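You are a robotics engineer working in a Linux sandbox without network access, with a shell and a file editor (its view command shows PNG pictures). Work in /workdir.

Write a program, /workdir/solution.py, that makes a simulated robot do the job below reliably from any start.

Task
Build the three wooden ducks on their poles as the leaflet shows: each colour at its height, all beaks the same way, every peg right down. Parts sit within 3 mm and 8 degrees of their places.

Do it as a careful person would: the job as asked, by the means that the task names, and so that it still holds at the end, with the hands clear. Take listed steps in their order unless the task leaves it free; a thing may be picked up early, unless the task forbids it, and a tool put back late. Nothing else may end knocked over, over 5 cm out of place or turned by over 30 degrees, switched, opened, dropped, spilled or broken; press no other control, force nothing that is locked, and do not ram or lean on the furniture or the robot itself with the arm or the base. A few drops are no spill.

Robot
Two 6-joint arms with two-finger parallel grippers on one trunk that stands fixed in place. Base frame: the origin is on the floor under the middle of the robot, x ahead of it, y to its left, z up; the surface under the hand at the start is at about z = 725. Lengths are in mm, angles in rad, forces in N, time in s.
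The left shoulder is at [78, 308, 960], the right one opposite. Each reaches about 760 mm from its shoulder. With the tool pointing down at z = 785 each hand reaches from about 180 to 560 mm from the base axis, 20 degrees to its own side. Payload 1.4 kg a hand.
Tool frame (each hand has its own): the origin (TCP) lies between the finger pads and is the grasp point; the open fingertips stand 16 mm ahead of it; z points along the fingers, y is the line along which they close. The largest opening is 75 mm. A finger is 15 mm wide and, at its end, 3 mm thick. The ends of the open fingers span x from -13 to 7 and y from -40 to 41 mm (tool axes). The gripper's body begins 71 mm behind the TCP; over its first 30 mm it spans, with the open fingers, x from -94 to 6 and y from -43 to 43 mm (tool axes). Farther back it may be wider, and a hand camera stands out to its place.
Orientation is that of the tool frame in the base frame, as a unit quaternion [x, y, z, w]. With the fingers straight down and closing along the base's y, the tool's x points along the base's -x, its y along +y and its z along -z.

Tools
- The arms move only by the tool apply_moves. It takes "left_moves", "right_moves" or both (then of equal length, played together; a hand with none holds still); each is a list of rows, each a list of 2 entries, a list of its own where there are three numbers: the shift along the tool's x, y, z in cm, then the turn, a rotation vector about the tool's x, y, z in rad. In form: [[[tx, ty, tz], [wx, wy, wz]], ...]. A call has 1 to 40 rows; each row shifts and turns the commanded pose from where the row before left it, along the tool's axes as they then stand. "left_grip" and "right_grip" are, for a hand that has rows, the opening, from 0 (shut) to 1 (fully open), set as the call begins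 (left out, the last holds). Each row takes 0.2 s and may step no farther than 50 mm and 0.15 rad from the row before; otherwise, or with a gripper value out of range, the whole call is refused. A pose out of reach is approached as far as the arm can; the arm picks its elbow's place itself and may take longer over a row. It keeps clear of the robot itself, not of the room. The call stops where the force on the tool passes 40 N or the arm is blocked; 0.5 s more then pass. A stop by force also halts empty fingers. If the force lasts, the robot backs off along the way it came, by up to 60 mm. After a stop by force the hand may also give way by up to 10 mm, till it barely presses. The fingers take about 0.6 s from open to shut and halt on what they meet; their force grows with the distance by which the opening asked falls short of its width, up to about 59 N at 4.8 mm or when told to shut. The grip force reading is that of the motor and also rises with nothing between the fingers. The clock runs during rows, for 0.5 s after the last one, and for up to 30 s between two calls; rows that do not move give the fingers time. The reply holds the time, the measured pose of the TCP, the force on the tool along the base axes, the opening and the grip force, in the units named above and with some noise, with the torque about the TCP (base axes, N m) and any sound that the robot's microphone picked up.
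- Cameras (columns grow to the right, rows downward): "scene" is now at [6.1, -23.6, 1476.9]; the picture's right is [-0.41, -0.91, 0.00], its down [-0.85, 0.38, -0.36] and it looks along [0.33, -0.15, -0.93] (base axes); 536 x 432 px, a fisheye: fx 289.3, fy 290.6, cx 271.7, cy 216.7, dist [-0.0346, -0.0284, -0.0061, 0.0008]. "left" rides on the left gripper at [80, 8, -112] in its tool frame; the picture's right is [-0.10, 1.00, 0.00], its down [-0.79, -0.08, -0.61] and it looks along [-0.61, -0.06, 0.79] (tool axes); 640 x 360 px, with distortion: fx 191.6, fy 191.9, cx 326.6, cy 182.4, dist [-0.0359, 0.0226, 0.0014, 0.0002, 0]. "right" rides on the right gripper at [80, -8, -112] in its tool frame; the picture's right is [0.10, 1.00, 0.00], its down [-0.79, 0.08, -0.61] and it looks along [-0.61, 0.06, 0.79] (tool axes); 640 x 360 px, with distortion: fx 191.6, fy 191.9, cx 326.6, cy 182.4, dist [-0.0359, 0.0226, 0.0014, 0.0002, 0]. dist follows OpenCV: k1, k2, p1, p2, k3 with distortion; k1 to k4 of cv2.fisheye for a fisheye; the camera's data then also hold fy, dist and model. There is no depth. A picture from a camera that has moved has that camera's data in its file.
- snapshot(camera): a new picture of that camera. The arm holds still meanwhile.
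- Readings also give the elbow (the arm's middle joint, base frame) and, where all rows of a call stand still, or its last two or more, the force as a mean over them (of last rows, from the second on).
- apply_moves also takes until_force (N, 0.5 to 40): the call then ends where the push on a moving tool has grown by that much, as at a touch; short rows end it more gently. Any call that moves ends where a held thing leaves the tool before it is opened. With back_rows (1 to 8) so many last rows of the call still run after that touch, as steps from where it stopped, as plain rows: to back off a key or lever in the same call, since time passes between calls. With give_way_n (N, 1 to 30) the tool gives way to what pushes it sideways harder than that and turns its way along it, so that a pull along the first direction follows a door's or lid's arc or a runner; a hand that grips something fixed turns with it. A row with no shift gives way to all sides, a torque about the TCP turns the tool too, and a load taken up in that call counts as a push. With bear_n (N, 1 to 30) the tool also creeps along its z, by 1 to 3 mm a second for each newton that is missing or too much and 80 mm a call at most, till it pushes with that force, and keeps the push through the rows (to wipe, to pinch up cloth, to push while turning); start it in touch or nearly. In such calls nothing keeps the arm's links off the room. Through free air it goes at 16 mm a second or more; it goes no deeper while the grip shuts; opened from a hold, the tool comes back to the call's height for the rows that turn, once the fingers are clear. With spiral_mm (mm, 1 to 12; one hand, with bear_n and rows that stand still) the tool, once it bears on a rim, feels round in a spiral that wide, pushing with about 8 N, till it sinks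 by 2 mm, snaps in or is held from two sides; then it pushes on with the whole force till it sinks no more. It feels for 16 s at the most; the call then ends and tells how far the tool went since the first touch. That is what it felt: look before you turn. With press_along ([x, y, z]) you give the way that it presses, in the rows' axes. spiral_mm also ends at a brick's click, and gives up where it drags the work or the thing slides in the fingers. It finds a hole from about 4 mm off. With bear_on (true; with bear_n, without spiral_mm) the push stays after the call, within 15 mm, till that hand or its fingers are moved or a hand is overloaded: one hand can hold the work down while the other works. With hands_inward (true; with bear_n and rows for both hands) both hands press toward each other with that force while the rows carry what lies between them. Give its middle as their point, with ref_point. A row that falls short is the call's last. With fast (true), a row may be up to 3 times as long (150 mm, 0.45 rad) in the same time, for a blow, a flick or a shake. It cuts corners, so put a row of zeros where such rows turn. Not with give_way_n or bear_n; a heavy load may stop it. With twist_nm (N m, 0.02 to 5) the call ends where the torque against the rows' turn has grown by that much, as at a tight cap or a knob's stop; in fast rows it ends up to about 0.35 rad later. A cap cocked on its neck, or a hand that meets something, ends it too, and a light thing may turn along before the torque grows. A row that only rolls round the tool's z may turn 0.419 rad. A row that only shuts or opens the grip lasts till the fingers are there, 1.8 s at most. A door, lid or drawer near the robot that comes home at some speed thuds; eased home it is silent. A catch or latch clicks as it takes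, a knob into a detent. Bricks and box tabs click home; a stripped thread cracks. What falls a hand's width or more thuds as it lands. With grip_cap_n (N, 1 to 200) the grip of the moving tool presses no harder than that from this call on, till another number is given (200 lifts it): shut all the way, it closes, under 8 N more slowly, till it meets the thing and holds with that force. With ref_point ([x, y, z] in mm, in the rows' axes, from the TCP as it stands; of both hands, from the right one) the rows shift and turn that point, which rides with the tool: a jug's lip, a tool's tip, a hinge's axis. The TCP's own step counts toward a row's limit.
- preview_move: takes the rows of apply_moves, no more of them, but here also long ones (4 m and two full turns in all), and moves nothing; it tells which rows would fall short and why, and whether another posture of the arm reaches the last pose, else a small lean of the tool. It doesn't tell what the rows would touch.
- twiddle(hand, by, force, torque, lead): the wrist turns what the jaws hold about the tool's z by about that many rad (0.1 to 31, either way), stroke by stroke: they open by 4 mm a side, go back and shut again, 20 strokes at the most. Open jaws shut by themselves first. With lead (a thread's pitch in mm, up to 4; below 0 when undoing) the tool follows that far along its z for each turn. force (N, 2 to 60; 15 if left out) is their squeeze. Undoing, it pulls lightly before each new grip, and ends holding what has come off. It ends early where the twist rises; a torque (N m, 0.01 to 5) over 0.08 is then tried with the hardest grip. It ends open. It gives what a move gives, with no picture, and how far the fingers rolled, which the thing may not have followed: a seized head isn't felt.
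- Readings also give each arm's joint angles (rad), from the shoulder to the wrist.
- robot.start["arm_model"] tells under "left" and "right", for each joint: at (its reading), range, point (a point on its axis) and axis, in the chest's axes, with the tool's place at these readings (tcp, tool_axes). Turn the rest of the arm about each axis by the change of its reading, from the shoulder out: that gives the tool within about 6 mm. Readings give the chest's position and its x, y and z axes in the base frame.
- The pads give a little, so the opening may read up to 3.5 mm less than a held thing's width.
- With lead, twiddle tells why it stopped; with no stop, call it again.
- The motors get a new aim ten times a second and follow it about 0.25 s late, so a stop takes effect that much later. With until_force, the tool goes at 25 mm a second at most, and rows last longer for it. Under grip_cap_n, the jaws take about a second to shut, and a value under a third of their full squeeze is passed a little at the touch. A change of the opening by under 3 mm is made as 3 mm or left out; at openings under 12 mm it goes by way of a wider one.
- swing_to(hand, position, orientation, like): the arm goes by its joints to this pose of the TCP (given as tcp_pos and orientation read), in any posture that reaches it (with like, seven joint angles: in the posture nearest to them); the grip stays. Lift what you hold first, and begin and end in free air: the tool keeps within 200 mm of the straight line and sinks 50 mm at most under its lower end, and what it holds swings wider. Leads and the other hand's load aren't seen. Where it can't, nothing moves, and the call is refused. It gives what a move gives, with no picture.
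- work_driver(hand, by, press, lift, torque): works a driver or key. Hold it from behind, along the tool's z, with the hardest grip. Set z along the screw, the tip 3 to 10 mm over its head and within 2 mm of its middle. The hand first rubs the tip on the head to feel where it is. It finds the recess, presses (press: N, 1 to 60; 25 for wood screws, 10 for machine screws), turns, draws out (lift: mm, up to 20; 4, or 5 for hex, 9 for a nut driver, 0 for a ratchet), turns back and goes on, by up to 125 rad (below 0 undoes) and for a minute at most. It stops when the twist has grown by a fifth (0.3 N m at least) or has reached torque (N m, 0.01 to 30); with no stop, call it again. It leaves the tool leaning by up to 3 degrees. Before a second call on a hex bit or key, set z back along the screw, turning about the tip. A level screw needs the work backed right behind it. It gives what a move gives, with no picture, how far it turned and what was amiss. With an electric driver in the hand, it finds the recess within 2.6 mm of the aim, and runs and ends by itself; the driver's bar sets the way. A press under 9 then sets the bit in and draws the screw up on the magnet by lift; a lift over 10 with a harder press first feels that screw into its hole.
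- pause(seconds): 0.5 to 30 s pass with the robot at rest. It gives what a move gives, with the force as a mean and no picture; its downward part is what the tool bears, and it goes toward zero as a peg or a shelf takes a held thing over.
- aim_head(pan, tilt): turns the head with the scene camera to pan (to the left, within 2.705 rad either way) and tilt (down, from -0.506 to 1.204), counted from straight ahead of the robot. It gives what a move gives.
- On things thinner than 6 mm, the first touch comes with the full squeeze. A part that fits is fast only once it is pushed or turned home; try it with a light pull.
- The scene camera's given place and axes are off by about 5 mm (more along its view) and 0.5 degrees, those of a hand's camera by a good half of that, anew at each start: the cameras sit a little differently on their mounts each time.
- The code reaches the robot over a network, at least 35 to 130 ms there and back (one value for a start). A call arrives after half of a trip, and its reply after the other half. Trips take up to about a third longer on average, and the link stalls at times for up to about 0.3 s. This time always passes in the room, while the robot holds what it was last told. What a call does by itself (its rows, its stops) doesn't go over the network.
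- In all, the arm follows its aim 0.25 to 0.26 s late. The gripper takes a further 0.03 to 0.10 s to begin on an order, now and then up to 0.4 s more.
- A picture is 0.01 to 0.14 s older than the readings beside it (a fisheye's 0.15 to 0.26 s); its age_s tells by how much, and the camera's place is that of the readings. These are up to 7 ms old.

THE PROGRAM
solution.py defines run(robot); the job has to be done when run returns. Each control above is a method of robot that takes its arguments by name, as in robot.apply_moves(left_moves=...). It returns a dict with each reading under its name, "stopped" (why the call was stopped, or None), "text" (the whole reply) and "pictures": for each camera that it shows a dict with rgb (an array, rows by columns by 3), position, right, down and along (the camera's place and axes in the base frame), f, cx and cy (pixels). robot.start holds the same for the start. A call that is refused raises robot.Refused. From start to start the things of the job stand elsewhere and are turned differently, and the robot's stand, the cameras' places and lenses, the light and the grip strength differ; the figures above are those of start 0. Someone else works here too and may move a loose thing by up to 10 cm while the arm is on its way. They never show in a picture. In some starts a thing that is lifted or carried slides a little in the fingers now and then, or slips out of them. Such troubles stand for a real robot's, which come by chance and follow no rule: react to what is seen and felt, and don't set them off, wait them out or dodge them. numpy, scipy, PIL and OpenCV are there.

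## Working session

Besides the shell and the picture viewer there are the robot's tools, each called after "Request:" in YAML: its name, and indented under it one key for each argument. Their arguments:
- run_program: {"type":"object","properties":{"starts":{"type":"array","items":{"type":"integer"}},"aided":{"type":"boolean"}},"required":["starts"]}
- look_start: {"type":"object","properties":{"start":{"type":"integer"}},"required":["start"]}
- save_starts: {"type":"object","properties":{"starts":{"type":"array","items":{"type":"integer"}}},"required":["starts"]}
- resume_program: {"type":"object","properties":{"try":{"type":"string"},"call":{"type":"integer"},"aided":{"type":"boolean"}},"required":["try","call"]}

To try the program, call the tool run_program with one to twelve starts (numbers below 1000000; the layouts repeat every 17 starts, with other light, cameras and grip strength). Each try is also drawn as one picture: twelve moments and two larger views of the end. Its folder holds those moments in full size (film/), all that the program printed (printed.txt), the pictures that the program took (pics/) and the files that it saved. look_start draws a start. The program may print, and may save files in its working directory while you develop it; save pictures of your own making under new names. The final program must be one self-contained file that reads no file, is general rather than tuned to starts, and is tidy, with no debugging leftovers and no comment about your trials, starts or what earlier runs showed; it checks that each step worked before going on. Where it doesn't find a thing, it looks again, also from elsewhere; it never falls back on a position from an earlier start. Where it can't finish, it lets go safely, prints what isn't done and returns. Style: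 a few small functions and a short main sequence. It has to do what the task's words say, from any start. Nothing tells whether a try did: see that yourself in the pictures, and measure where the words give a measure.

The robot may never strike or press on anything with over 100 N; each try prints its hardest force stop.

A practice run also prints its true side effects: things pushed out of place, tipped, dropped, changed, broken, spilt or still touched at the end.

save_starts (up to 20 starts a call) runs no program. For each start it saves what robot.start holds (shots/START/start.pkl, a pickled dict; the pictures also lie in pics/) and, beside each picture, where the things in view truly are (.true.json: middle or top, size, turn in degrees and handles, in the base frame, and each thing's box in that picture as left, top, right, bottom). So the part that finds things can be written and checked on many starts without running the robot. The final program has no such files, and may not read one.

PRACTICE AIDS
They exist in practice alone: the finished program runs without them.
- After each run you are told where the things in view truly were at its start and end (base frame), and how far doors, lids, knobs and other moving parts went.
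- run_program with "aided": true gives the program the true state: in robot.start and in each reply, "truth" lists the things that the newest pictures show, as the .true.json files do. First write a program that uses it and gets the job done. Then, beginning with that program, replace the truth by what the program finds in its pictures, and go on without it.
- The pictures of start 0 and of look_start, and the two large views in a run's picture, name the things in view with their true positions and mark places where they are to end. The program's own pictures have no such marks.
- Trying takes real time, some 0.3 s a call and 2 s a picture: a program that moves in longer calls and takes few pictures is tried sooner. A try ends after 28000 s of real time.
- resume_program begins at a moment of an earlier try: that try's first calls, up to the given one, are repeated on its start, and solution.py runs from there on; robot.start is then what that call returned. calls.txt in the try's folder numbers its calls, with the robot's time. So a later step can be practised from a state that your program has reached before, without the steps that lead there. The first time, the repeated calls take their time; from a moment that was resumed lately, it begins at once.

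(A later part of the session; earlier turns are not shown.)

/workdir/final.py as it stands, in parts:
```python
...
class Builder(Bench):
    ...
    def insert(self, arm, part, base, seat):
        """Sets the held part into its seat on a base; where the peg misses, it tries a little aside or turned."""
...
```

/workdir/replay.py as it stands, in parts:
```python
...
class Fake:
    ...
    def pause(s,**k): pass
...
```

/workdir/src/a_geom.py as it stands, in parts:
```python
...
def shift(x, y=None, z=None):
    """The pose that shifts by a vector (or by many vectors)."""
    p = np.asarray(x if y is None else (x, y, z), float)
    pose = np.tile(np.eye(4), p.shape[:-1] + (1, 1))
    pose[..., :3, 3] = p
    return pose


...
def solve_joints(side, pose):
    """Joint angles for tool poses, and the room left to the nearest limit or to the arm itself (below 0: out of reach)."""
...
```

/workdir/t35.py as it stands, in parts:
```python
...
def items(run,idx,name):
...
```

Request:
run_program:
  starts: [120,121,122,123,124,125,126,127,128,129]

```text
start 120: the program ran to its end; ended at 555 s after 234 calls; force stops 0; side effects: none; picture: runs/052_start120/film.png
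truly, at the start (base frame, mm): short pole middle [500.0, -245.0, 783.0], turned -90.0 degrees; red duck body middle [463.0, 44.0, 750.0], turned -131.0 degrees; duck neck middle [474.0, -93.0, 762.0], turned -97.0 degrees; duck head middle [616.0, 323.0, 743.0], turned -15.0 degrees; long pole middle [500.0, -305.0, 813.0], turned -90.0 degrees; yellow duck body middle [558.0, 440.0, 750.0], turned -177.0 degrees; duck neck middle [467.0, -330.0, 762.0], turned -125.0 degrees; duck head middle [445.0, 453.0, 734.0], turned -104.0 degrees; middle pole middle [500.0, -185.0, 798.0], turned -90.0 degrees; blue duck body middle [489.0, 355.0, 750.0], turned 115.0 degrees; duck neck middle [652.0, -248.0, 762.0], turned -47.0 degrees; duck head middle [440.0, 145.0, 738.0], turned -27.0 degrees; walnut stand middle [610.0, 35.0, 749.0], turned -90.0 degrees; duck kit board middle [600.0, 35.0, 736.0], turned -90.0 degrees
truly, at the end (base frame, mm): short pole middle [609.0, 132.0, 799.0], turned -91.0 degrees; red duck body middle [502.0, -26.0, 745.0], turned 49.0 degrees; duck neck middle [473.0, -93.0, 762.0], turned -97.0 degrees; duck head middle [616.0, 323.0, 743.0], turned -15.0 degrees; long pole middle [609.0, 35.0, 829.0], turned -88.0 degrees; yellow duck body middle [558.0, 441.0, 750.0], turned -177.0 degrees; duck neck middle [465.0, -330.0, 762.0], turned -125.0 degrees; duck head middle [445.0, 453.0, 734.0], turned -104.0 degrees; middle pole middle [609.0, -62.0, 814.0], turned -89.0 degrees; blue duck body middle [488.0, 356.0, 750.0], turned 115.0 degrees; duck neck middle [651.0, -248.0, 762.0], turned -47.0 degrees; duck head middle [439.0, 146.0, 738.0], turned -27.0 degrees
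truly, parts that move: ginger sweet carton back flap turns from 0 (shut) to 108 (open) degrees: 106 at the start, 106 to 106 on the way, 106 at the end; ginger sweet carton left flap turns from 0 (shut) to 108 (open) degrees: 100 at the start, 100 to 100 on the way, 100 at the end
Trying again: the left arm fell short
Trying again: the left arm fell short
Trying again: the left arm fell short
Trying again: the left arm fell short
Trying again: the left arm fell short
Trying again: the left arm fell short
Trying again: it found no way there; nothing moved
Trying again: the right arm fell short
Trying again: the right arm fell short
Trying again: the right arm fell short
Trying again: the right arm fell short
Trying again: the right arm fell short
Not done: the red body and what goes on it
Not done: the blue body and what goes on it
Not done: the yellow body and what goes on it

start 121: the program ran to its end; ended at 1335 s after 579 calls; force stops 0; side effects: none; picture: runs/052_start121/film.png
truly, at the start (base frame, mm): short pole middle [450.0, -245.0, 783.0], turned -90.0 degrees; red duck body middle [382.0, 79.0, 736.0], turned 90.0 degrees; duck neck middle [447.0, -114.0, 762.0], turned 158.0 degrees; duck head middle [456.0, 356.0, 743.0], turned -112.0 degrees; long pole middle [450.0, -305.0, 813.0], turned -90.0 degrees; yellow duck body middle [389.0, 218.0, 741.0], turned 96.0 degrees; duck neck middle [465.0, -361.0, 762.0], turned 18.0 degrees; duck head middle [387.0, 434.0, 738.0], turned 13.0 degrees; middle pole middle [450.0, -185.0, 798.0], turned -90.0 degrees; blue duck body middle [586.0, 286.0, 750.0], turned 3.0 degrees; duck neck middle [493.0, -212.0, 762.0], turned 146.0 degrees; duck head middle [395.0, 345.0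, 734.0], turned -105.0 degrees; walnut stand middle [560.0, 35.0, 749.0], turned -90.0 degrees; duck kit board middle [550.0, 35.0, 736.0], turned -90.0 degrees
truly, at the end (base frame, mm): short pole middle [559.0, 131.0, 799.0], turned -89.0 degrees; red duck body middle [559.0, 125.0, 850.0], turned -89.0 degrees; duck neck middle [558.0, 151.0, 876.0], turned -179.0 degrees; duck head middle [558.0, 161.0, 903.0], turned -89.0 degrees; long pole middle [559.0, 34.0, 829.0], turned -90.0 degrees; yellow duck body middle [559.0, 28.0, 910.0], turned -90.0 degrees; duck neck middle [559.0, -43.0, 906.0], turned 91.0 degrees; duck head middle [559.0, -33.0, 933.0], turned -89.0 degrees; middle pole middle [560.0, -63.0, 814.0], turned -89.0 degrees; blue duck body middle [560.0, -69.0, 880.0], turned -89.0 degrees; duck neck middle [559.0, 54.0, 936.0], turned -177.0 degrees; duck head middle [559.0, 63.0, 963.0], turned -87.0 degrees
truly, parts that move: ginger sweet carton back flap turns from 0 (shut) to 108 (open) degrees: 106 at the start, 106 to 106 on the way, 106 at the end; ginger sweet carton left flap turns from 0 (shut) to 108 (open) degrees: 100 at the start, 100 to 100 on the way, 100 at the end

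start 122: the program ran to its end; ended at 1858 s after 779 calls; force stops 0; side effects: none; picture: runs/052_start122/film.png
truly, at the start (base frame, mm): short pole middle [450.0, -395.0, 783.0], turned -90.0 degrees; red duck body middle [403.0, -10.0, 750.0], turned -147.0 degrees; duck neck middle [399.0, -352.0, 753.0], turned 12.0 degrees; duck head middle [487.0, 177.0, 743.0], turned -158.0 degrees; long pole middle [450.0, -455.0, 813.0], turned -90.0 degrees; yellow duck body middle [590.0, 113.0, 750.0], turned 57.0 degrees; duck neck middle [540.0, -517.0, 762.0], turned 103.0 degrees; duck head middle [591.0, 256.0, 743.0], turned -159.0 degrees; middle pole middle [450.0, -335.0, 798.0], turned -90.0 degrees; blue duck body middle [479.0, 68.0, 750.0], turned -177.0 degrees; duck neck middle [577.0, -424.0, 741.0], turned 82.0 degrees; duck head middle [395.0, 272.0, 734.0], turned 94.0 degrees
truly, at the end (base frame, mm): short pole middle [560.0, -19.0, 799.0], turned -90.0 degrees; red duck body middle [560.0, -25.0, 850.0], turned -90.0 degrees; duck neck middle [560.0, 1.0, 876.0], turned 0.0 degrees; duck head middle [560.0, 11.0, 903.0], turned -90.0 degrees; long pole middle [560.0, -115.0, 829.0], turned -88.0 degrees; yellow duck body middle [560.0, -122.0, 910.0], turned -88.0 degrees; duck neck middle [559.0, -193.0, 906.0], turned -180.0 degrees; duck head middle [559.0, -183.0, 933.0], turned -90.0 degrees; middle pole middle [560.0, -212.0, 814.0], turned -89.0 degrees; blue duck body middle [559.0, -219.0, 880.0], turned -89.0 degrees; duck neck middle [559.0, -95.0, 936.0], turned 180.0 degrees; duck head middle [559.0, -86.0, 963.0], turned -91.0 degrees
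truly, parts that move: ginger sweet carton back flap turns from 0 (shut) to 108 (open) degrees: 106 at the start, 106 to 106 on the way, 106 at the end; ginger sweet carton left flap turns from 0 (shut) to 108 (open) degrees: 100 at the start, 100 to 100 on the way, 100 at the end
Trying again: the red body is not where it was
Trying again: the fingers did not get to the red body
Trying again: the neck has slid in the fingers, or its seat has moved

start 123: the program ran to its end; ended at 1746 s after 751 calls; force stops 0; side effects: none; picture: runs/052_start123/film.png
truly, at the start (base frame, mm): short pole middle [500.0, -395.0, 783.0], turned -90.0 degrees; red duck body middle [440.0, 196.0, 746.0], turned -179.0 degrees; duck neck middle [627.0, -285.0, 762.0], turned 23.0 degrees; duck head middle [576.0, 307.0, 739.0], turned 118.0 degrees; long pole middle [500.0, -455.0, 813.0], turned -90.0 degrees; yellow duck body middle [564.0, 87.0, 750.0], turned 68.0 degrees; duck neck middle [629.0, -378.0, 762.0], turned 32.0 degrees; duck head middle [495.0, 280.0, 743.0], turned -97.0 degrees; middle pole middle [500.0, -335.0, 798.0], turned -90.0 degrees; blue duck body middle [493.0, -117.0, 750.0], turned 106.0 degrees; duck neck middle [517.0, -510.0, 762.0], turned 61.0 degrees; duck head middle [632.0, 281.0, 743.0], turned -16.0 degrees; duck kit board middle [600.0, -115.0, 736.0], turned -90.0 degrees; walnut stand middle [610.0, -115.0, 749.0], turned -90.0 degrees
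truly, at the end (base frame, mm): short pole middle [610.0, -18.0, 799.0], turned -91.0 degrees; red duck body middle [610.0, -25.0, 850.0], turned -91.0 degrees; duck neck middle [610.0, -96.0, 936.0], turned -1.0 degrees; duck head middle [610.0, -86.0, 963.0], turned -91.0 degrees; long pole middle [610.0, -115.0, 829.0], turned -90.0 degrees; yellow duck body middle [609.0, -122.0, 910.0], turned -90.0 degrees; duck neck middle [608.0, -193.0, 906.0], turned 1.0 degrees; duck head middle [611.0, 11.0, 903.0], turned -92.0 degrees; middle pole middle [609.0, -212.0, 814.0], turned -89.0 degrees; blue duck body middle [609.0, -219.0, 880.0], turned -88.0 degrees; duck neck middle [610.0, 1.0, 876.0], turned 179.0 degrees; duck head middle [608.0, -183.0, 933.0], turned -89.0 degrees
truly, parts that move: ginger sweet carton back flap turns from 0 (shut) to 108 (open) degrees: 106 at the start, 106 to 106 on the way, 106 at the end

start 124: the program ran to its end; ended at 1540 s after 700 calls; force stops 0; side effects: none; picture: runs/052_start124/film.png
truly, at the start (base frame, mm): short pole middle [350.0, -245.0, 783.0], turned -90.0 degrees; red duck body middle [474.0, 271.0, 750.0], turned -127.0 degrees; duck neck middle [293.0, -103.0, 753.0], turned 77.0 degrees; duck head middle [394.0, 413.0, 743.0], turned 144.0 degrees; long pole middle [350.0, -305.0, 813.0], turned -90.0 degrees; yellow duck body middle [338.0, 148.0, 750.0], turned -42.0 degrees; duck neck middle [315.0, -333.0, 762.0], turned -79.0 degrees; duck head middle [460.0, 439.0, 743.0], turned -160.0 degrees; middle pole middle [350.0, -185.0, 798.0], turned -90.0 degrees; blue duck body middle [323.0, 288.0, 750.0], turned 16.0 degrees; duck neck middle [478.0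, -386.0, 753.0], turned -39.0 degrees; duck head middle [333.0, 429.0, 743.0], turned -81.0 degrees; duck kit board middle [450.0, 35.0, 736.0], turned -90.0 degrees; walnut stand middle [460.0, 35.0, 749.0], turned -90.0 degrees
truly, at the end (base frame, mm): short pole middle [460.0, 132.0, 799.0], turned -1.0 degrees; red duck body middle [460.0, 125.0, 850.0], turned -91.0 degrees; duck neck middle [460.0, -43.0, 906.0], turned -179.0 degrees; duck head middle [460.0, -33.0, 933.0], turned -90.0 degrees; long pole middle [460.0, 35.0, 829.0], turned 0.0 degrees; yellow duck body middle [460.0, 29.0, 910.0], turned -90.0 degrees; duck neck middle [460.0, 55.0, 936.0], turned -90.0 degrees; duck head middle [460.0, 64.0, 963.0], turned -90.0 degrees; middle pole middle [460.0, -62.0, 814.0], turned 1.0 degrees; blue duck body middle [460.0, -68.0, 880.0], turned -89.0 degrees; duck neck middle [460.0, 151.0, 876.0], turned -1.0 degrees; duck head middle [461.0, 161.0, 903.0], turned -91.0 degrees; ginger sweet carton left flap middle [574.0, -730.0, 941.0], turned to 100.0 degrees (shut 0.0, open 108.0)
truly, parts that move: ginger sweet carton left flap turns from 0 (shut) to 108 (open) degrees: 100 at the start, 100 to 100 on the way, 100 at the end; ginger sweet carton back flap turns from 0 (shut) to 108 (open) degrees: 106 at the start, 106 to 106 on the way, 106 at the end; ginger sweet carton right flap turns from 0 (shut) to 108 (open) degrees: 98 at the start, 98 to 98 on the way, 98 at the end
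Trying again: the blue body is not where it was
Trying again: the neck has slid in the fingers, or its seat has moved
Trying again: the head has moved
Trying again: the head has moved
Trying again: the head has moved
Trying again: the head has moved

start 125: the program ran to its end; ended at 1377 s after 567 calls; force stops 0; side effects: none; picture: runs/052_start125/film.png
truly, at the start (base frame, mm): short pole middle [400.0, -195.0, 783.0], turned -90.0 degrees; red duck body middle [387.0, 464.0, 750.0], turned 104.0 degrees; duck neck middle [397.0, -24.0, 762.0], turned 81.0 degrees; duck head middle [504.0, 416.0, 743.0], turned -97.0 degrees; long pole middle [400.0, -255.0, 813.0], turned -90.0 degrees; yellow duck body middle [519.0, 313.0, 750.0], turned 29.0 degrees; duck neck middle [327.0, -177.0, 732.0], turned -84.0 degrees; duck head middle [391.0, 267.0, 743.0], turned 23.0 degrees; middle pole middle [400.0, -135.0, 798.0], turned -90.0 degrees; blue duck body middle [338.0, 186.0, 746.0], turned -119.0 degrees; duck neck middle [479.0, -323.0, 762.0], turned 81.0 degrees; duck head middle [440.0, 508.0, 739.0], turned -76.0 degrees; duck kit board middle [500.0, 85.0, 736.0], turned -90.0 degrees; walnut stand middle [510.0, 85.0, 749.0], turned -90.0 degrees
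truly, at the end (base frame, mm): short pole middle [509.0, 182.0, 799.0], turned -90.0 degrees; red duck body middle [509.0, 176.0, 850.0], turned -90.0 degrees; duck neck middle [509.0, 202.0, 876.0], turned 91.0 degrees; duck head middle [509.0, 212.0, 903.0], turned -89.0 degrees; long pole middle [510.0, 85.0, 829.0], turned 2.0 degrees; yellow duck body middle [510.0, 79.0, 910.0], turned -88.0 degrees; duck head middle [511.0, 18.0, 933.0], turned -91.0 degrees; middle pole middle [510.0, -12.0, 814.0], turned -91.0 degrees; blue duck body middle [510.0, -18.0, 880.0], turned -92.0 degrees; duck neck middle [511.0, 8.0, 906.0], turned 89.0 degrees; duck head middle [509.0, 114.0, 963.0], turned -86.0 degrees
truly, parts that move: ginger sweet carton back flap turns from 0 (shut) to 108 (open) degrees: 106 at the start, 106 to 106 on the way, 106 at the end; ginger sweet carton left flap turns from 0 (shut) to 108 (open) degrees: 100 at the start, 100 to 100 on the way, 100 at the end
Trying again: the left arm finds no clear way

start 126: the program ran to its end; ended at 1518 s after 642 calls; force stops 0; side effects: none; picture: runs/052_start126/film.png
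truly, at the start (base frame, mm): short pole middle [450.0, -345.0, 783.0], turned -90.0 degrees; red duck body middle [421.0, 280.0, 750.0], turned -123.0 degrees; duck neck middle [377.0, -218.0, 732.0], turned -85.0 degrees; duck head middle [456.0, 110.0, 743.0], turned -107.0 degrees; long pole middle [450.0, -405.0, 813.0], turned -90.0 degrees; yellow duck body middle [560.0, 169.0, 750.0], turned -90.0 degrees; duck neck middle [554.0, -314.0, 762.0], turned -95.0 degrees; duck head middle [441.0, 193.0, 743.0], turned -150.0 degrees; middle pole middle [450.0, -285.0, 798.0], turned -90.0 degrees; blue duck body middle [413.0, 11.0, 750.0], turned 119.0 degrees; duck neck middle [546.0, -482.0, 753.0], turned 36.0 degrees; duck head middle [436.0, 361.0, 737.0], turned -138.0 degrees
truly, at the end (base frame, mm): short pole middle [560.0, 32.0, 799.0], turned -90.0 degrees; red duck body middle [560.0, 25.0, 850.0], turned -91.0 degrees; duck neck middle [559.0, -45.0, 936.0], turned -88.0 degrees; duck head middle [561.0, 61.0, 903.0], turned -91.0 degrees; long pole middle [560.0, -65.0, 829.0], turned -89.0 degrees; yellow duck body middle [560.0, -72.0, 910.0], turned -88.0 degrees; duck neck middle [559.0, -143.0, 906.0], turned -91.0 degrees; duck head middle [559.0, -133.0, 933.0], turned -90.0 degrees; middle pole middle [559.0, -163.0, 814.0], turned -90.0 degrees; blue duck body middle [559.0, -169.0, 880.0], turned -90.0 degrees; duck neck middle [561.0, 52.0, 876.0], turned 89.0 degrees; duck head middle [559.0, -36.0, 963.0], turned -88.0 degrees
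truly, parts that move: ginger sweet carton back flap turns from 0 (shut) to 108 (open) degrees: 106 at the start, 106 to 106 on the way, 106 at the end; ginger sweet carton left flap turns from 0 (shut) to 108 (open) degrees: 100 at the start, 100 to 100 on the way, 100 at the end
Trying again: the neck has slid in the fingers, or its seat has moved
Trying again: the neck has slid in the fingers, or its seat has moved
Trying again: the head is not where it was
Trying again: the fingers did not close on the head

start 127: the program ran to its end; ended at 1153 s after 520 calls; force stops 0; side effects: none; picture: runs/052_start127/film.png
truly, at the start (base frame, mm): short pole middle [400.0, -295.0, 783.0], turned -90.0 degrees; red duck body middle [489.0, 284.0, 750.0], turned 175.0 degrees; duck neck middle [359.0, -34.0, 762.0], turned -19.0 degrees; duck head middle [342.0, 242.0, 734.0], turned -100.0 degrees; long pole middle [400.0, -355.0, 813.0], turned -90.0 degrees; yellow duck body middle [384.0, 67.0, 750.0], turned 0.0 degrees; duck neck middle [534.0, -357.0, 762.0], turned -134.0 degrees; duck head middle [359.0, 333.0, 743.0], turned -118.0 degrees; middle pole middle [400.0, -235.0, 798.0], turned -90.0 degrees; blue duck body middle [494.0, 222.0, 750.0], turned -15.0 degrees; duck neck middle [369.0, -432.0, 753.0], turned 27.0 degrees; duck head middle [388.0, 173.0, 743.0], turned 27.0 degrees; walnut stand middle [510.0, -15.0, 749.0], turned -90.0 degrees; duck kit board middle [500.0, -15.0, 736.0], turned -90.0 degrees
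truly, at the end (base frame, mm): short pole middle [509.0, 81.0, 799.0], turned -91.0 degrees; red duck body middle [509.0, 74.0, 850.0], turned -91.0 degrees; duck neck middle [510.0, 100.0, 876.0], turned -1.0 degrees; duck head middle [509.0, 13.0, 963.0], turned -93.0 degrees; long pole middle [507.0, -16.0, 829.0], turned -1.0 degrees; yellow duck body middle [507.0, -22.0, 910.0], turned -91.0 degrees; duck neck middle [507.0, -94.0, 906.0], turned -1.0 degrees; duck head middle [507.0, -84.0, 933.0], turned -91.0 degrees; middle pole middle [506.0, -113.0, 814.0], turned -91.0 degrees; blue duck body middle [506.0, -120.0, 880.0], turned -91.0 degrees; duck neck middle [508.0, 3.0, 936.0], turned 88.0 degrees; duck head middle [510.0, 110.0, 903.0], turned -91.0 degrees
truly, parts that move: ginger sweet carton back flap turns from 0 (shut) to 108 (open) degrees: 106 at the start, 106 to 106 on the way, 106 at the end; ginger sweet carton left flap turns from 0 (shut) to 108 (open) degrees: 100 at the start, 100 to 100 on the way, 100 at the end

start 128: the program ran to its end; ended at 1516 s after 638 calls; force stops 0; side effects: none; picture: runs/052_start128/film.png
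truly, at the start (base frame, mm): short pole middle [400.0, -295.0, 783.0], turned -90.0 degrees; red duck body middle [484.0, 197.0, 750.0], turned -22.0 degrees; duck neck middle [372.0, -70.0, 762.0], turned -87.0 degrees; duck head middle [502.0, 256.0, 743.0], turned 146.0 degrees; long pole middle [400.0, -355.0, 813.0], turned -90.0 degrees; yellow duck body middle [524.0, 389.0, 750.0], turned -76.0 degrees; duck neck middle [561.0, -382.0, 762.0], turned 81.0 degrees; duck head middle [378.0, 399.0, 743.0], turned 80.0 degrees; middle pole middle [400.0, -235.0, 798.0], turned -90.0 degrees; blue duck body middle [342.0, -7.0, 746.0], turned -173.0 degrees; duck neck middle [594.0, -271.0, 762.0], turned 7.0 degrees; duck head middle [331.0, 172.0, 734.0], turned -14.0 degrees; walnut stand middle [510.0, -15.0, 749.0], turned -90.0 degrees; duck kit board middle [500.0, -15.0, 736.0], turned -90.0 degrees
truly, at the end (base frame, mm): short pole middle [510.0, 82.0, 799.0], turned -92.0 degrees; red duck body middle [510.0, 75.0, 850.0], turned -92.0 degrees; duck neck middle [511.0, 101.0, 876.0], turned -2.0 degrees; duck head middle [510.0, 14.0, 963.0], turned -90.0 degrees; long pole middle [510.0, -15.0, 829.0], turned -90.0 degrees; yellow duck body middle [509.0, -21.0, 910.0], turned -90.0 degrees; duck neck middle [509.0, -93.0, 906.0], turned 90.0 degrees; duck head middle [511.0, 111.0, 903.0], turned -93.0 degrees; middle pole middle [509.0, -113.0, 814.0], turned -90.0 degrees; blue duck body middle [509.0, -119.0, 880.0], turned -90.0 degrees; duck neck middle [510.0, 5.0, 936.0], turned 0.0 degrees; duck head middle [509.0, -84.0, 933.0], turned -90.0 degrees
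truly, parts that move: ginger sweet carton back flap turns from 0 (shut) to 108 (open) degrees: 106 at the start, 106 to 106 on the way, 106 at the end; ginger sweet carton left flap turns from 0 (shut) to 108 (open) degrees: 100 at the start, 100 to 100 on the way, 100 at the end
Trying again: the red body is not where it was
Trying again: the head has slid in the fingers

start 129: the program ran to its end; ended at 1871 s after 806 calls; force stops 0; side effects: none; picture: runs/052_start129/film.png
truly, at the start (base frame, mm): short pole middle [500.0, -345.0, 783.0], turned -90.0 degrees; red duck body middle [482.0, -16.0, 750.0], turned 84.0 degrees; duck neck middle [476.0, -145.0, 762.0], turned 152.0 degrees; duck head middle [449.0, 240.0, 741.0], turned 166.0 degrees; long pole middle [500.0, -405.0, 813.0], turned -90.0 degrees; yellow duck body middle [532.0, 317.0, 750.0], turned 93.0 degrees; duck neck middle [468.0, -376.0, 762.0], turned -168.0 degrees; duck head middle [432.0, 111.0, 737.0], turned 12.0 degrees; middle pole middle [500.0, -285.0, 798.0], turned -90.0 degrees; blue duck body middle [550.0, 146.0, 750.0], turned 129.0 degrees; duck neck middle [588.0, -445.0, 762.0], turned 25.0 degrees; duck head middle [625.0, 109.0, 743.0], turned 10.0 degrees; walnut stand middle [610.0, -65.0, 749.0], turned -90.0 degrees; duck kit board middle [600.0, -65.0, 736.0], turned -90.0 degrees
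truly, at the end (base frame, mm): short pole middle [610.0, 31.0, 799.0], turned -90.0 degrees; red duck body middle [610.0, 25.0, 850.0], turned -90.0 degrees; duck neck middle [610.0, 51.0, 876.0], turned 180.0 degrees; duck head middle [609.0, -133.0, 933.0], turned -90.0 degrees; long pole middle [609.0, -66.0, 829.0], turned -91.0 degrees; yellow duck body middle [609.0, -72.0, 910.0], turned -92.0 degrees; duck neck middle [609.0, -143.0, 906.0], turned 179.0 degrees; duck head middle [610.0, 61.0, 903.0], turned -90.0 degrees; middle pole middle [608.0, -163.0, 814.0], turned -91.0 degrees; blue duck body middle [608.0, -169.0, 880.0], turned -91.0 degrees; duck neck middle [610.0, -46.0, 936.0], turned 88.0 degrees; duck head middle [610.0, -37.0, 963.0], turned -94.0 degrees
truly, parts that move: ginger sweet carton back flap turns from 0 (shut) to 108 (open) degrees: 106 at the start, 106 to 106 on the way, 106 at the end; ginger sweet carton left flap turns from 0 (shut) to 108 (open) degrees: 100 at the start, 100 to 100 on the way, 100 at the end
Trying again: the right arm was stopped: stopped in row 3 (right hand): the held thing left the tool; the commanded pose is now the measured one
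```

```bash
cd /workdir && ls runs/052_start120 | head; sed -n 170,240p runs/052_start120/calls.txt | cut -c1-200; ls runs/052_start120/pics | tail -12; ls runs/052_start120/film; cat exp.py
```

```text
calls.txt
film
film.png
pics
printed.txt
solution.py
170 423.2 s apply_moves
171 426.6 s apply_moves
172 426.8 s snapshot
173 430.8 s apply_moves
174 430.9 s snapshot
175 433.4 s apply_moves
176 433.5 s snapshot
177 435.2 s apply_moves
178 437.8 s apply_moves
179 441.6 s apply_moves
180 441.7 s snapshot
181 445.6 s apply_moves
182 445.9 s snapshot
183 452.2 s apply_moves
184 458.4 s apply_moves
185 458.5 s snapshot
186 462.1 s apply_moves
187 462.1 s snapshot
188 466.1 s apply_moves
189 466.1 s snapshot
190 470.0 s apply_moves
191 470.1 s snapshot
192 474.0 s apply_moves
193 474.1 s snapshot
194 479.0 s apply_moves
195 480.2 s apply_moves
196 480.3 s snapshot
197 483.8 s apply_moves
198 492.9 s apply_moves
199 494.5 s apply_moves
200 501.8 s apply_moves
201 502.9 s pause
202 503.7 s apply_moves
203 504.7 s pause
204 505.5 s apply_moves
205 506.6 s pause
206 507.4 s apply_moves
207 508.4 s pause
208 509.2 s apply_moves
209 510.3 s pause
210 511.0 s apply_moves
211 512.1 s pause
212 512.9 s apply_moves
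213 513.7 s swing_to
214 514.8 s pause
215 515.6 s apply_moves
216 516.7 s pause
217 517.4 s apply_moves
218 518.5 s pause
219 519.3 s apply_moves
220 520.3 s pause
221 521.1 s apply_moves
222 522.2 s pause
223 523.0 s apply_moves
224 529.4 s apply_moves
225 537.5 s apply_moves
226 537.6 s snapshot
227 541.2 s apply_moves
228 541.3 s snapshot
229 544.4 s apply_moves
230 544.5 s snapshot
231 546.3 s apply_moves
232 548.9 s apply_moves
233 555.4 s apply_moves
224_right.json
224_right.png
226_right.json
226_right.png
230_right.json
230_right.png
263_right.json
263_right.png
265_right.json
265_right.png
267_right.json
267_right.png
00_0s.png
01_14s.png
02_40s.png
03_65s.png
04_125s.png
05_158s.png
06_208s.png
07_246s.png
08_307s.png
09_378s.png
10_479s.png
11_555s.png
import lib
from lib import *
D=np.radians
lib.note=log
class Rec:
    def __init__(s,r): s.r=r;s.start=r.start;s.Refused=r.Refused;s.last=dict(r.start);s.n=0;s.calls=0;s.truth=None
    def __getattr__(s,k):
        def f(**kw):
            o=getattr(s.r,k)(**kw);s.calls+=1
            if o.get('stopped'): log('STOP',k,o['stopped'])
            for l in o.get('text','').split('\n') if k!='snapshot' else ():
                if not l.startswith(('time_s','left_','right_','chest','head pan')) and 'joints allow' not in l: log('TEXT',s.calls,l[:200])
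            if k=='snapshot':
                c=kw['camera'];p=dict(o['pictures'][c]);p['read']={k:v for k,v in s.last.items() if k not in('pictures','text')};p['cam']=c;p['truth']=s.truth=o.get('truth')
                pickle.dump(p,open(f'shot{s.n:03d}.pkl','wb'));s.n+=1
            else: s.last.update(o)
            return o
        return f
REC=[]
_look=Bench.look
def look(s,arms,*a,**k):
    dump_state(s,(arms,a,k),f'st{s.robot.n:03d}.pkl')
    b=[x.where() for x in arms];t0=time.process_time();sc=_look(s,arms,*a,**k);n=s.robot.n-len(arms)
    log('    shot',n,''.join(x.name[0] for x in arms),*[(x.where()[:3,3]-p[:3,3]).round(1) for x,p in zip(arms,b)],' '.join('%s %.2f'%(t.name[:8],v) for t,v in sc.items() if t in a or (v==v and (t is s.felt or t is s.stand))),'t %.1f'%(time.process_time()-t0))
    for j,(x,v) in enumerate(zip(arms,s.views)):
        REC.append(dict(i=n+j,arm=x.name,cam=v.pose,felt=s.felt.where(),things=[(t.name,t.where(),t.parent and t.parent.name,sc.get(t)) for t in s.things()],hands=[h[1] for h in v.hands],errors=x.errors))
        cv2.imwrite(f'o{n+j:03d}.jpg',draw(v,[s.felt]+s.things(),s.things()),[1,80])
    return sc
Bench.look=look

_fr=Bench.follow_route
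def fr(s,arm,*a,**k):
    _fr(s,arm,*a,**k);d=arm.joints-arm.aim
    if abs(d).max()>.04: log('DEV',arm.name,d*1000)
Bench.follow_route=fr
def main(robot):
    import traceback
    r=Rec(robot);t0=time.time()
    try: lib.run(r)
    except Exception: log(traceback.format_exc());builtins.print(traceback.format_exc()[-300:])
    pickle.dump(REC,open('rec.pkl','wb'));log('END calls',r.calls,'shots',r.n,'real %d'%(time.time()-t0),'time',r.last.get('time_s'),'cpu %d'%time.process_time(),'MB',__import__('resource').getrusage(0).ru_maxrss//1024)
def resume(robot,run,i,first=None):
    import traceback
    r=Rec(robot);t0=time.time();b,_=load_state(run,i);b.robot=r;r.n=i
    for a in b.arms: a.robot=r
    for p in b.parts: p.mended=getattr(p,'mended',0)
    try:
        if first: first(b)
        b.persist(b.work);b.persist(b.withdraw);builtins.print('open',[s[0] for s in b.open_seats()])
    except Exception: log(traceback.format_exc());builtins.print(traceback.format_exc()[-300:])
    pickle.dump(REC,open('rec.pkl','wb'));log('END calls',r.calls,'real %d'%(time.time()-t0))
```

View /workdir/runs/052_start120/film.png

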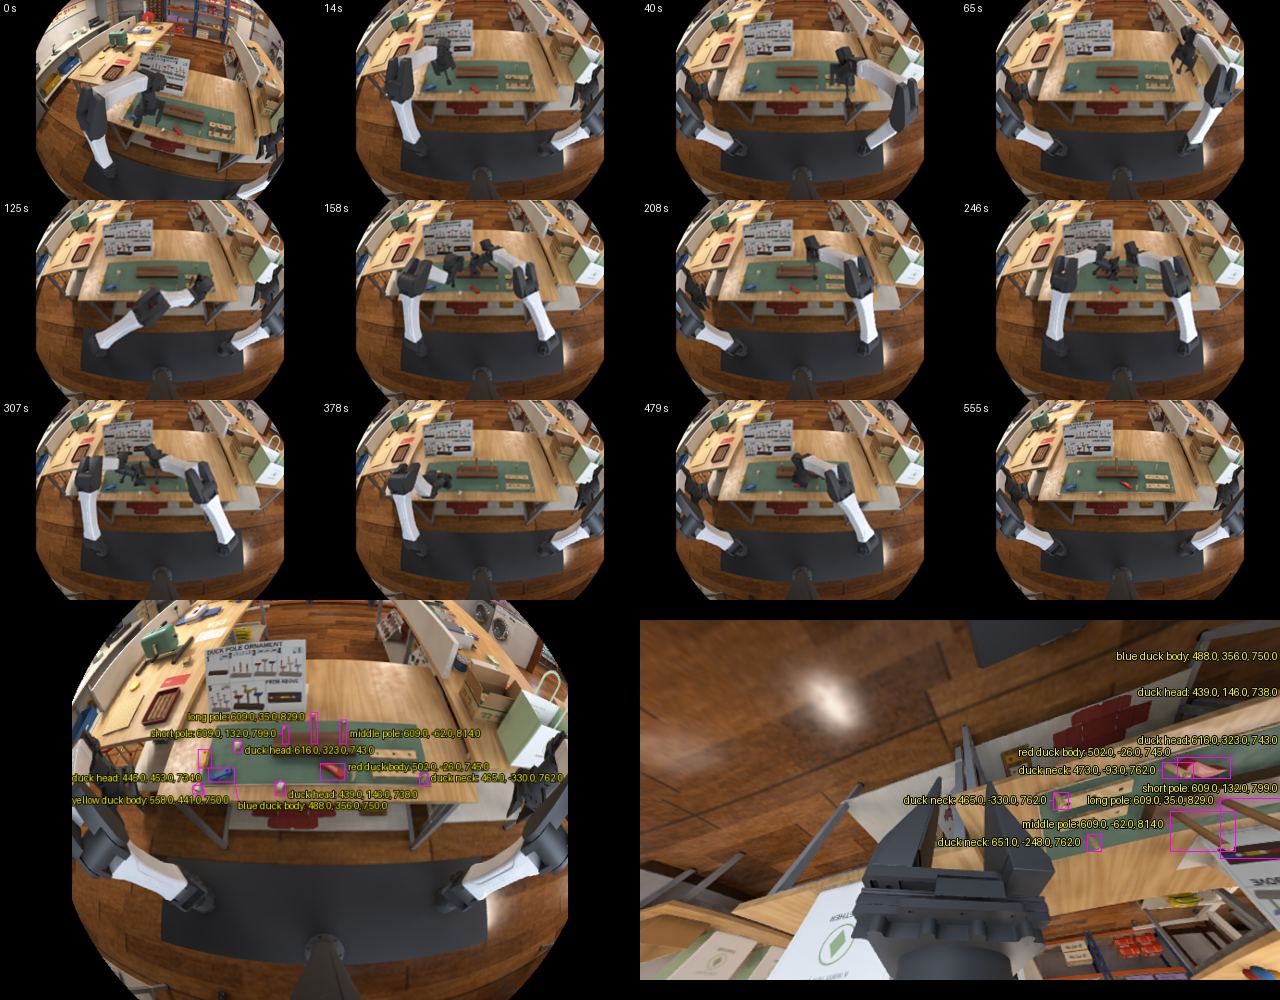

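```bash
cd /workdir && cat > solution.py <<'E'
import sys
sys.path.insert(0,'/workdir')
from lib import *
import builtins
def short(o): return '\n'.join(l[:420] for l in o['text'].split('\n') if not l.startswith(('time_s','chest','head pan','left_ft','right_ft','left_grasp','right_grasp','left_elbow','right_elbow')))
def run(robot):
    P=builtins.print
    P(short(robot.start))
    r=robot.pause(seconds=.5)
    pickle.dump({k:v for k,v in r.items() if k!='pictures'},open('state.pkl','wb'))
    for side,name in((1,'left'),(-1,'right')):
        pose=shift(r[name+'_tcp_pos']);pose[:3,:3]=Rotation.from_quat(r[name+'_orientation']).as_matrix()
        P(name,solve_joints(side,pose))
    o=robot.apply_moves(left_moves=[[[0,0,0],[0,0,0]]]*2);P(short(o))
E
cat src/f_room.py; sed -n 75,135p src/a_geom.py
```

```text
# ---------------------------------------------------------------- keeping clear

FOREARM_BALLS = np.linspace((0, 0, 0, 44), (245, 0, 60, 53), 6)
WRIST_BALLS = np.array([(0, 0, -74, 40), (62, 0, -74, 40), (50, 0, -35, 38)])


def hand_balls(side, opening):
    """Balls (x, y, z, radius) that cover the gripper and its camera, in the tool's frame."""
    heights, backs, thicknesses = np.array([(-z, xs[0], ys[1]) for z, xs, ys in FINGER_SECTIONS] + [(62, -90, 24)]).T
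    balls = []
    for z in (14, 10, 5, -1, -8, -16, -25, -35, -46, -58):
        back, r = np.interp(-z, heights, backs), np.interp(-z, heights, thicknesses) / 2
        for x in np.linspace(back + r, 6.5 - r, 2 + int((6.5 - back) / (2.5 * r + 5))):
            balls += [(x, s * (opening / 2 + r), z, 1.15 * r) for s in (-1, 1)]
    balls += [(x, y, -76, 17) for x in (-80, -56, -32, -8) for y in (-30, -10, 10, 30)]
    balls += [(-44, 0, z, 35) for z in (-110, -140, -166)]
    return np.array(balls + [(x, 0, -125, 11) for x in (0, 18, 36, 54)] + [(83, 8 * side, -116, 21)])


def shape_balls(shape, pose):
    """Balls that cover a long shape, in the frame that its pose is given in."""
    size = shape.high - shape.low
    reach = np.eye(3)[size.argmax()] * (size.max() - size.min()) / 2
    middles = apply(pose, np.linspace(shape.centre - reach, shape.centre + reach, 2 + int(size.max() / 12)))
    return np.c_[middles, np.full(len(middles), np.median(size) / 2 + 1)]


def robot_balls(arm, joints, carried):
    """The middles (for each posture) and radii of balls that cover an arm with the balls that its tool carries."""
    frames = [arm.mounting() @ f for f in link_frames(arm.side, joints + arm.errors[:6])]
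    middles = [apply(frames[k], balls[:, :3]) for k, balls in ((-1, carried), (2, FOREARM_BALLS), (3, WRIST_BALLS))]
    return np.concatenate(middles, -2), np.r_[carried[:, 3], FOREARM_BALLS[:, 3], WRIST_BALLS[:, 3]]


class Obstacles:
    """The table with the board, boxes round the things on them, and the balls that cover the other arm.

    slack: how much nearer than usual the things may be passed."""

    def __init__(self, board, things, balls=None, slack=0):
        self.balls, self.slack = balls, slack
        self.board, *self.boxes = [(inverse(pose), p.min(0), p.max(0), apply(pose, box(*zip(p.min(0), p.max(0)))))
                                   for pose, shape in [(board, BOARD)] + [(t.where(), t.shape) for t in things]
                                   for p in shape.pieces]

    def gaps(self, middles, radii, enough=30):
        """For each set of balls, its narrowest gap to the ground and that to the things."""
        size, flat = middles.shape[:-1], middles.reshape(-1, 3)
        radii = np.broadcast_to(radii, size).reshape(-1)
        lows, highs = flat - (radii + enough)[:, None], flat + (radii + enough)[:, None]
        ground, things = np.minimum(flat[:, 2] - TABLE_Z - radii, enough), np.full(len(flat), float(enough))
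        for gaps, (into, low, high, corners) in [(ground, self.board)] + [(things, b) for b in self.boxes]:
            near = np.flatnonzero(lows[:, 2] < corners[:, 2].max())
            near = near[((lows[near] < corners.max(0)) & (highs[near] > corners.min(0))).all(1)]
            local = apply(into, flat[near])
            outside = np.maximum(np.maximum(low - local, local - high), 0)
            gaps[near] = np.minimum(gaps[near], np.linalg.norm(outside, axis=1) - radii[near])
        if self.balls is not None:
            others, sizes = self.balls
            near = np.flatnonzero(((lows < others.max(0) + sizes.max()) & (highs > others.min(0) - sizes.max())).all(1))
            things[near] = np.minimum(things[near], (cdist(flat[near], others) - sizes).min(1) - radii[near])
        return ground.reshape(size).min(-1), things.reshape(size).min(-1) + self.slack
# ---------------------------------------------------------------- the arms' kinematics

JOINT_LOW = np.array([-2.583, -1.536, 0.035, -1.536, 0.035, -2.059])
JOINT_HIGH = np.array([3.019, 2.059, 3.054, 1.536, 3.107, 2.059])
POINT_DOWN = np.diag([-1.0, 1, -1, 1])
WRIST_IN_TOOL = np.array([-44, 0, -166.3])
HAND_ENDS = np.array([(0, 0, 0), (83, 0, -116), (-80, 0, -76)])


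def shoulder(side):
    return np.array([60.0, 300 * side, 960])


def link_frames(side, q):
    """The frames of the six joints and of the tool; side is 1 for the left arm, -1 for the right."""
    q = np.moveaxis(np.asarray(q, float), -1, 0)
    links = [shift(shoulder(side)) @ turn(Z, -side * q[0]),
             shift(20, 0, 0) @ turn(Y, q[1]),
             shift(0, 0, 264) @ turn(Y, q[2] - np.pi / 2),
             shift(245, 0, 60) @ turn(Y, q[3] - np.pi / 2),
             shift(0, 0, -74) @ turn(X, side * (q[4] - np.pi / 2)),
             turn(Z, side * q[5]),
             POINT_DOWN @ shift(-WRIST_IN_TOOL)]
    return list(itertools.accumulate(links, np.matmul))


def tool_pose(side, q):
    return link_frames(side, q)[-1]


def joint_jacobian(side, q):
    """The tool's step, in the base's axes and about its origin, for a turn of each joint."""
    frames = link_frames(side, q)
    axes = [f[:3, :3] @ a for f, a in zip(frames, (-side * Z, Y, Y, Y, side * X, side * Z))]
    return np.array([np.r_[np.cross(f[:3, 3], a), a] for f, a in zip(frames, axes)]).T


def solve_joints(side, pose):
    """Joint angles for tool poses, and the room left to the nearest limit or to the arm itself (below 0: out of reach)."""
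    wrist = pose[..., :3, :3] @ WRIST_IN_TOOL + pose[..., :3, 3] - shoulder(side)
    bearing = np.arctan2(wrist[..., 1], wrist[..., 0])
    a = turn(Z, -bearing) @ pose @ POINT_DOWN
    pitch = np.arctan2(a[..., 0, 2], a[..., 2, 2])
    out = np.hypot(wrist[..., 0], wrist[..., 1]) - 20 + 74 * np.sin(pitch)
    up = wrist[..., 2] + 74 * np.cos(pitch)
    upper, fore, span = 264, np.hypot(245, 60), np.hypot(out, up)
    bend = np.arccos(np.clip((span ** 2 - upper ** 2 - fore ** 2) / (2 * upper * fore), -1, 1))
    lift = np.arctan2(out, up) - np.arctan2(fore * np.sin(bend), upper + fore * np.cos(bend))
    elbow = bend + np.arctan2(60, 245)
    q = np.stack([-side * bearing, lift, elbow, (pitch - lift - elbow + 2 * np.pi) % (2 * np.pi) - np.pi,
                  np.pi / 2 - side * np.arcsin(np.clip(a[..., 1, 2], -1, 1)),
                  side * np.arctan2(a[..., 1, 0], a[..., 1, 1])], -1)
    along = np.stack([np.sin(lift) * np.cos(bearing), np.sin(lift) * np.sin(bearing), np.cos(lift)], -1)[..., None, :]
    hand = apply(pose, HAND_ENDS) - shoulder(side)
    folded = np.linalg.norm(hand - along * np.clip((hand * along).sum(-1, keepdims=True), 0, upper), axis=-1).min(-1)
    return q, np.min([(q - JOINT_LOW).min(-1), (JOINT_HIGH - q).min(-1), (upper + fore - span) / 100, (folded - 100) / 100], 0)


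def leaning(yaw, lean):
    """The tool pointing down, leant forward and then turned about the vertical."""
    return turn(Z, yaw) @ turn(Y, -np.asarray(lean)) @ POINT_DOWN
```

Request:
resume_program:
  try: "052_start120"
  call: 200

```text
start 120: the program ran to its end; ended at 504 s after 2 calls; force stops 0; side effects: sotdae body0 is still touched; picture: runs/053_start120/film.png
truly, at the start (base frame, mm): short pole middle [500.0, -245.0, 783.0], turned -90.0 degrees; red duck body middle [463.0, 44.0, 750.0], turned -131.0 degrees; duck neck middle [474.0, -93.0, 762.0], turned -97.0 degrees; duck head middle [616.0, 323.0, 743.0], turned -15.0 degrees; long pole middle [500.0, -305.0, 813.0], turned -90.0 degrees; yellow duck body middle [558.0, 440.0, 750.0], turned -177.0 degrees; duck neck middle [467.0, -330.0, 762.0], turned -125.0 degrees; duck head middle [445.0, 453.0, 734.0], turned -104.0 degrees; middle pole middle [500.0, -185.0, 798.0], turned -90.0 degrees; blue duck body middle [489.0, 355.0, 750.0], turned 115.0 degrees; duck neck middle [652.0, -248.0, 762.0], turned -47.0 degrees; duck head middle [440.0, 145.0, 738.0], turned -27.0 degrees; walnut stand middle [610.0, 35.0, 749.0], turned -90.0 degrees; duck kit board middle [600.0, 35.0, 736.0], turned -90.0 degrees
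truly, at the end (base frame, mm): short pole middle [609.0, 132.0, 799.0], turned -91.0 degrees; red duck body middle [610.0, 127.0, 889.0], turned -92.0 degrees; duck neck middle [473.0, -93.0, 762.0], turned -97.0 degrees; long pole middle [609.0, 35.0, 829.0], turned -88.0 degrees; yellow duck body middle [558.0, 441.0, 750.0], turned -177.0 degrees; duck neck middle [465.0, -330.0, 762.0], turned -125.0 degrees; duck head middle [445.0, 453.0, 734.0], turned -104.0 degrees; middle pole middle [609.0, -62.0, 814.0], turned -89.0 degrees; blue duck body middle [488.0, 356.0, 750.0], turned 115.0 degrees; duck neck middle [651.0, -248.0, 762.0], turned -47.0 degrees; duck head middle [439.0, 146.0, 738.0], turned -27.0 degrees; walnut stand middle [609.0, 35.0, 749.0], turned -90.0 degrees; duck kit board middle [599.0, 35.0, 736.0], turned -90.0 degrees; wooden ducks leaflet middle [893.0, 281.0, 858.0], turned -92.0 degrees
truly, parts that move: ginger sweet carton back flap turns from 0 (shut) to 108 (open) degrees: 106 at the start, 106 to 106 on the way, 106 at the end; ginger sweet carton left flap turns from 0 (shut) to 108 (open) degrees: 100 at the start, 100 to 100 on the way, 100 at the end
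left_tcp_pos: [500.3, -40.3, 1007.4]
left_orientation: [-0.079, 0.943, -0.127, 0.299]
left_width: 74.9
left_joint angles: [0.667, 0.724, 0.0, 0.827, 0.958, 1.782, 0.764]
left hand out of reach, approached as far as the arm can: row 31 (row 31: the arm would meet the other arm; short by 26.0 mm and 0.035 rad)
right_tcp_pos: [595.9, 163.0, 897.6]
right_orientation: [0.569, 0.423, 0.461, 0.534]
right_width: 23.7
right_joint angles: [0.897, 1.414, 0.0, 0.829, -0.661, 2.69, 1.655]
left joints allow a turn about the tool's z of: [2.793, -1.222]
left (array([0.67, 0.72, 0.83, 0.96, 1.78, 0.77]), np.float64(0.2217971252929999))
right (array([ 0.9 ,  1.41,  0.83, -0.66,  2.69,  1.65]), np.float64(0.22242759126282238))
left_tcp_pos: [500.3, -40.5, 1007.5]
left_orientation: [-0.079, 0.943, -0.127, 0.299]
left_mean force: [-5.77, 5.12, -2.91]
left_width: 74.9
left_joint angles: [0.667, 0.724, 0.0, 0.827, 0.958, 1.782, 0.764]
right_tcp_pos: [595.9, 163.1, 897.6]
right_orientation: [0.569, 0.422, 0.461, 0.534]
right_mean force: [-5.12, -7.02, 2.43]
right_width: 23.7
right_joint angles: [0.897, 1.414, 0.0, 0.829, -0.661, 2.688, 1.653]
left joints allow a turn about the tool's z of: [2.793, -1.222]
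```

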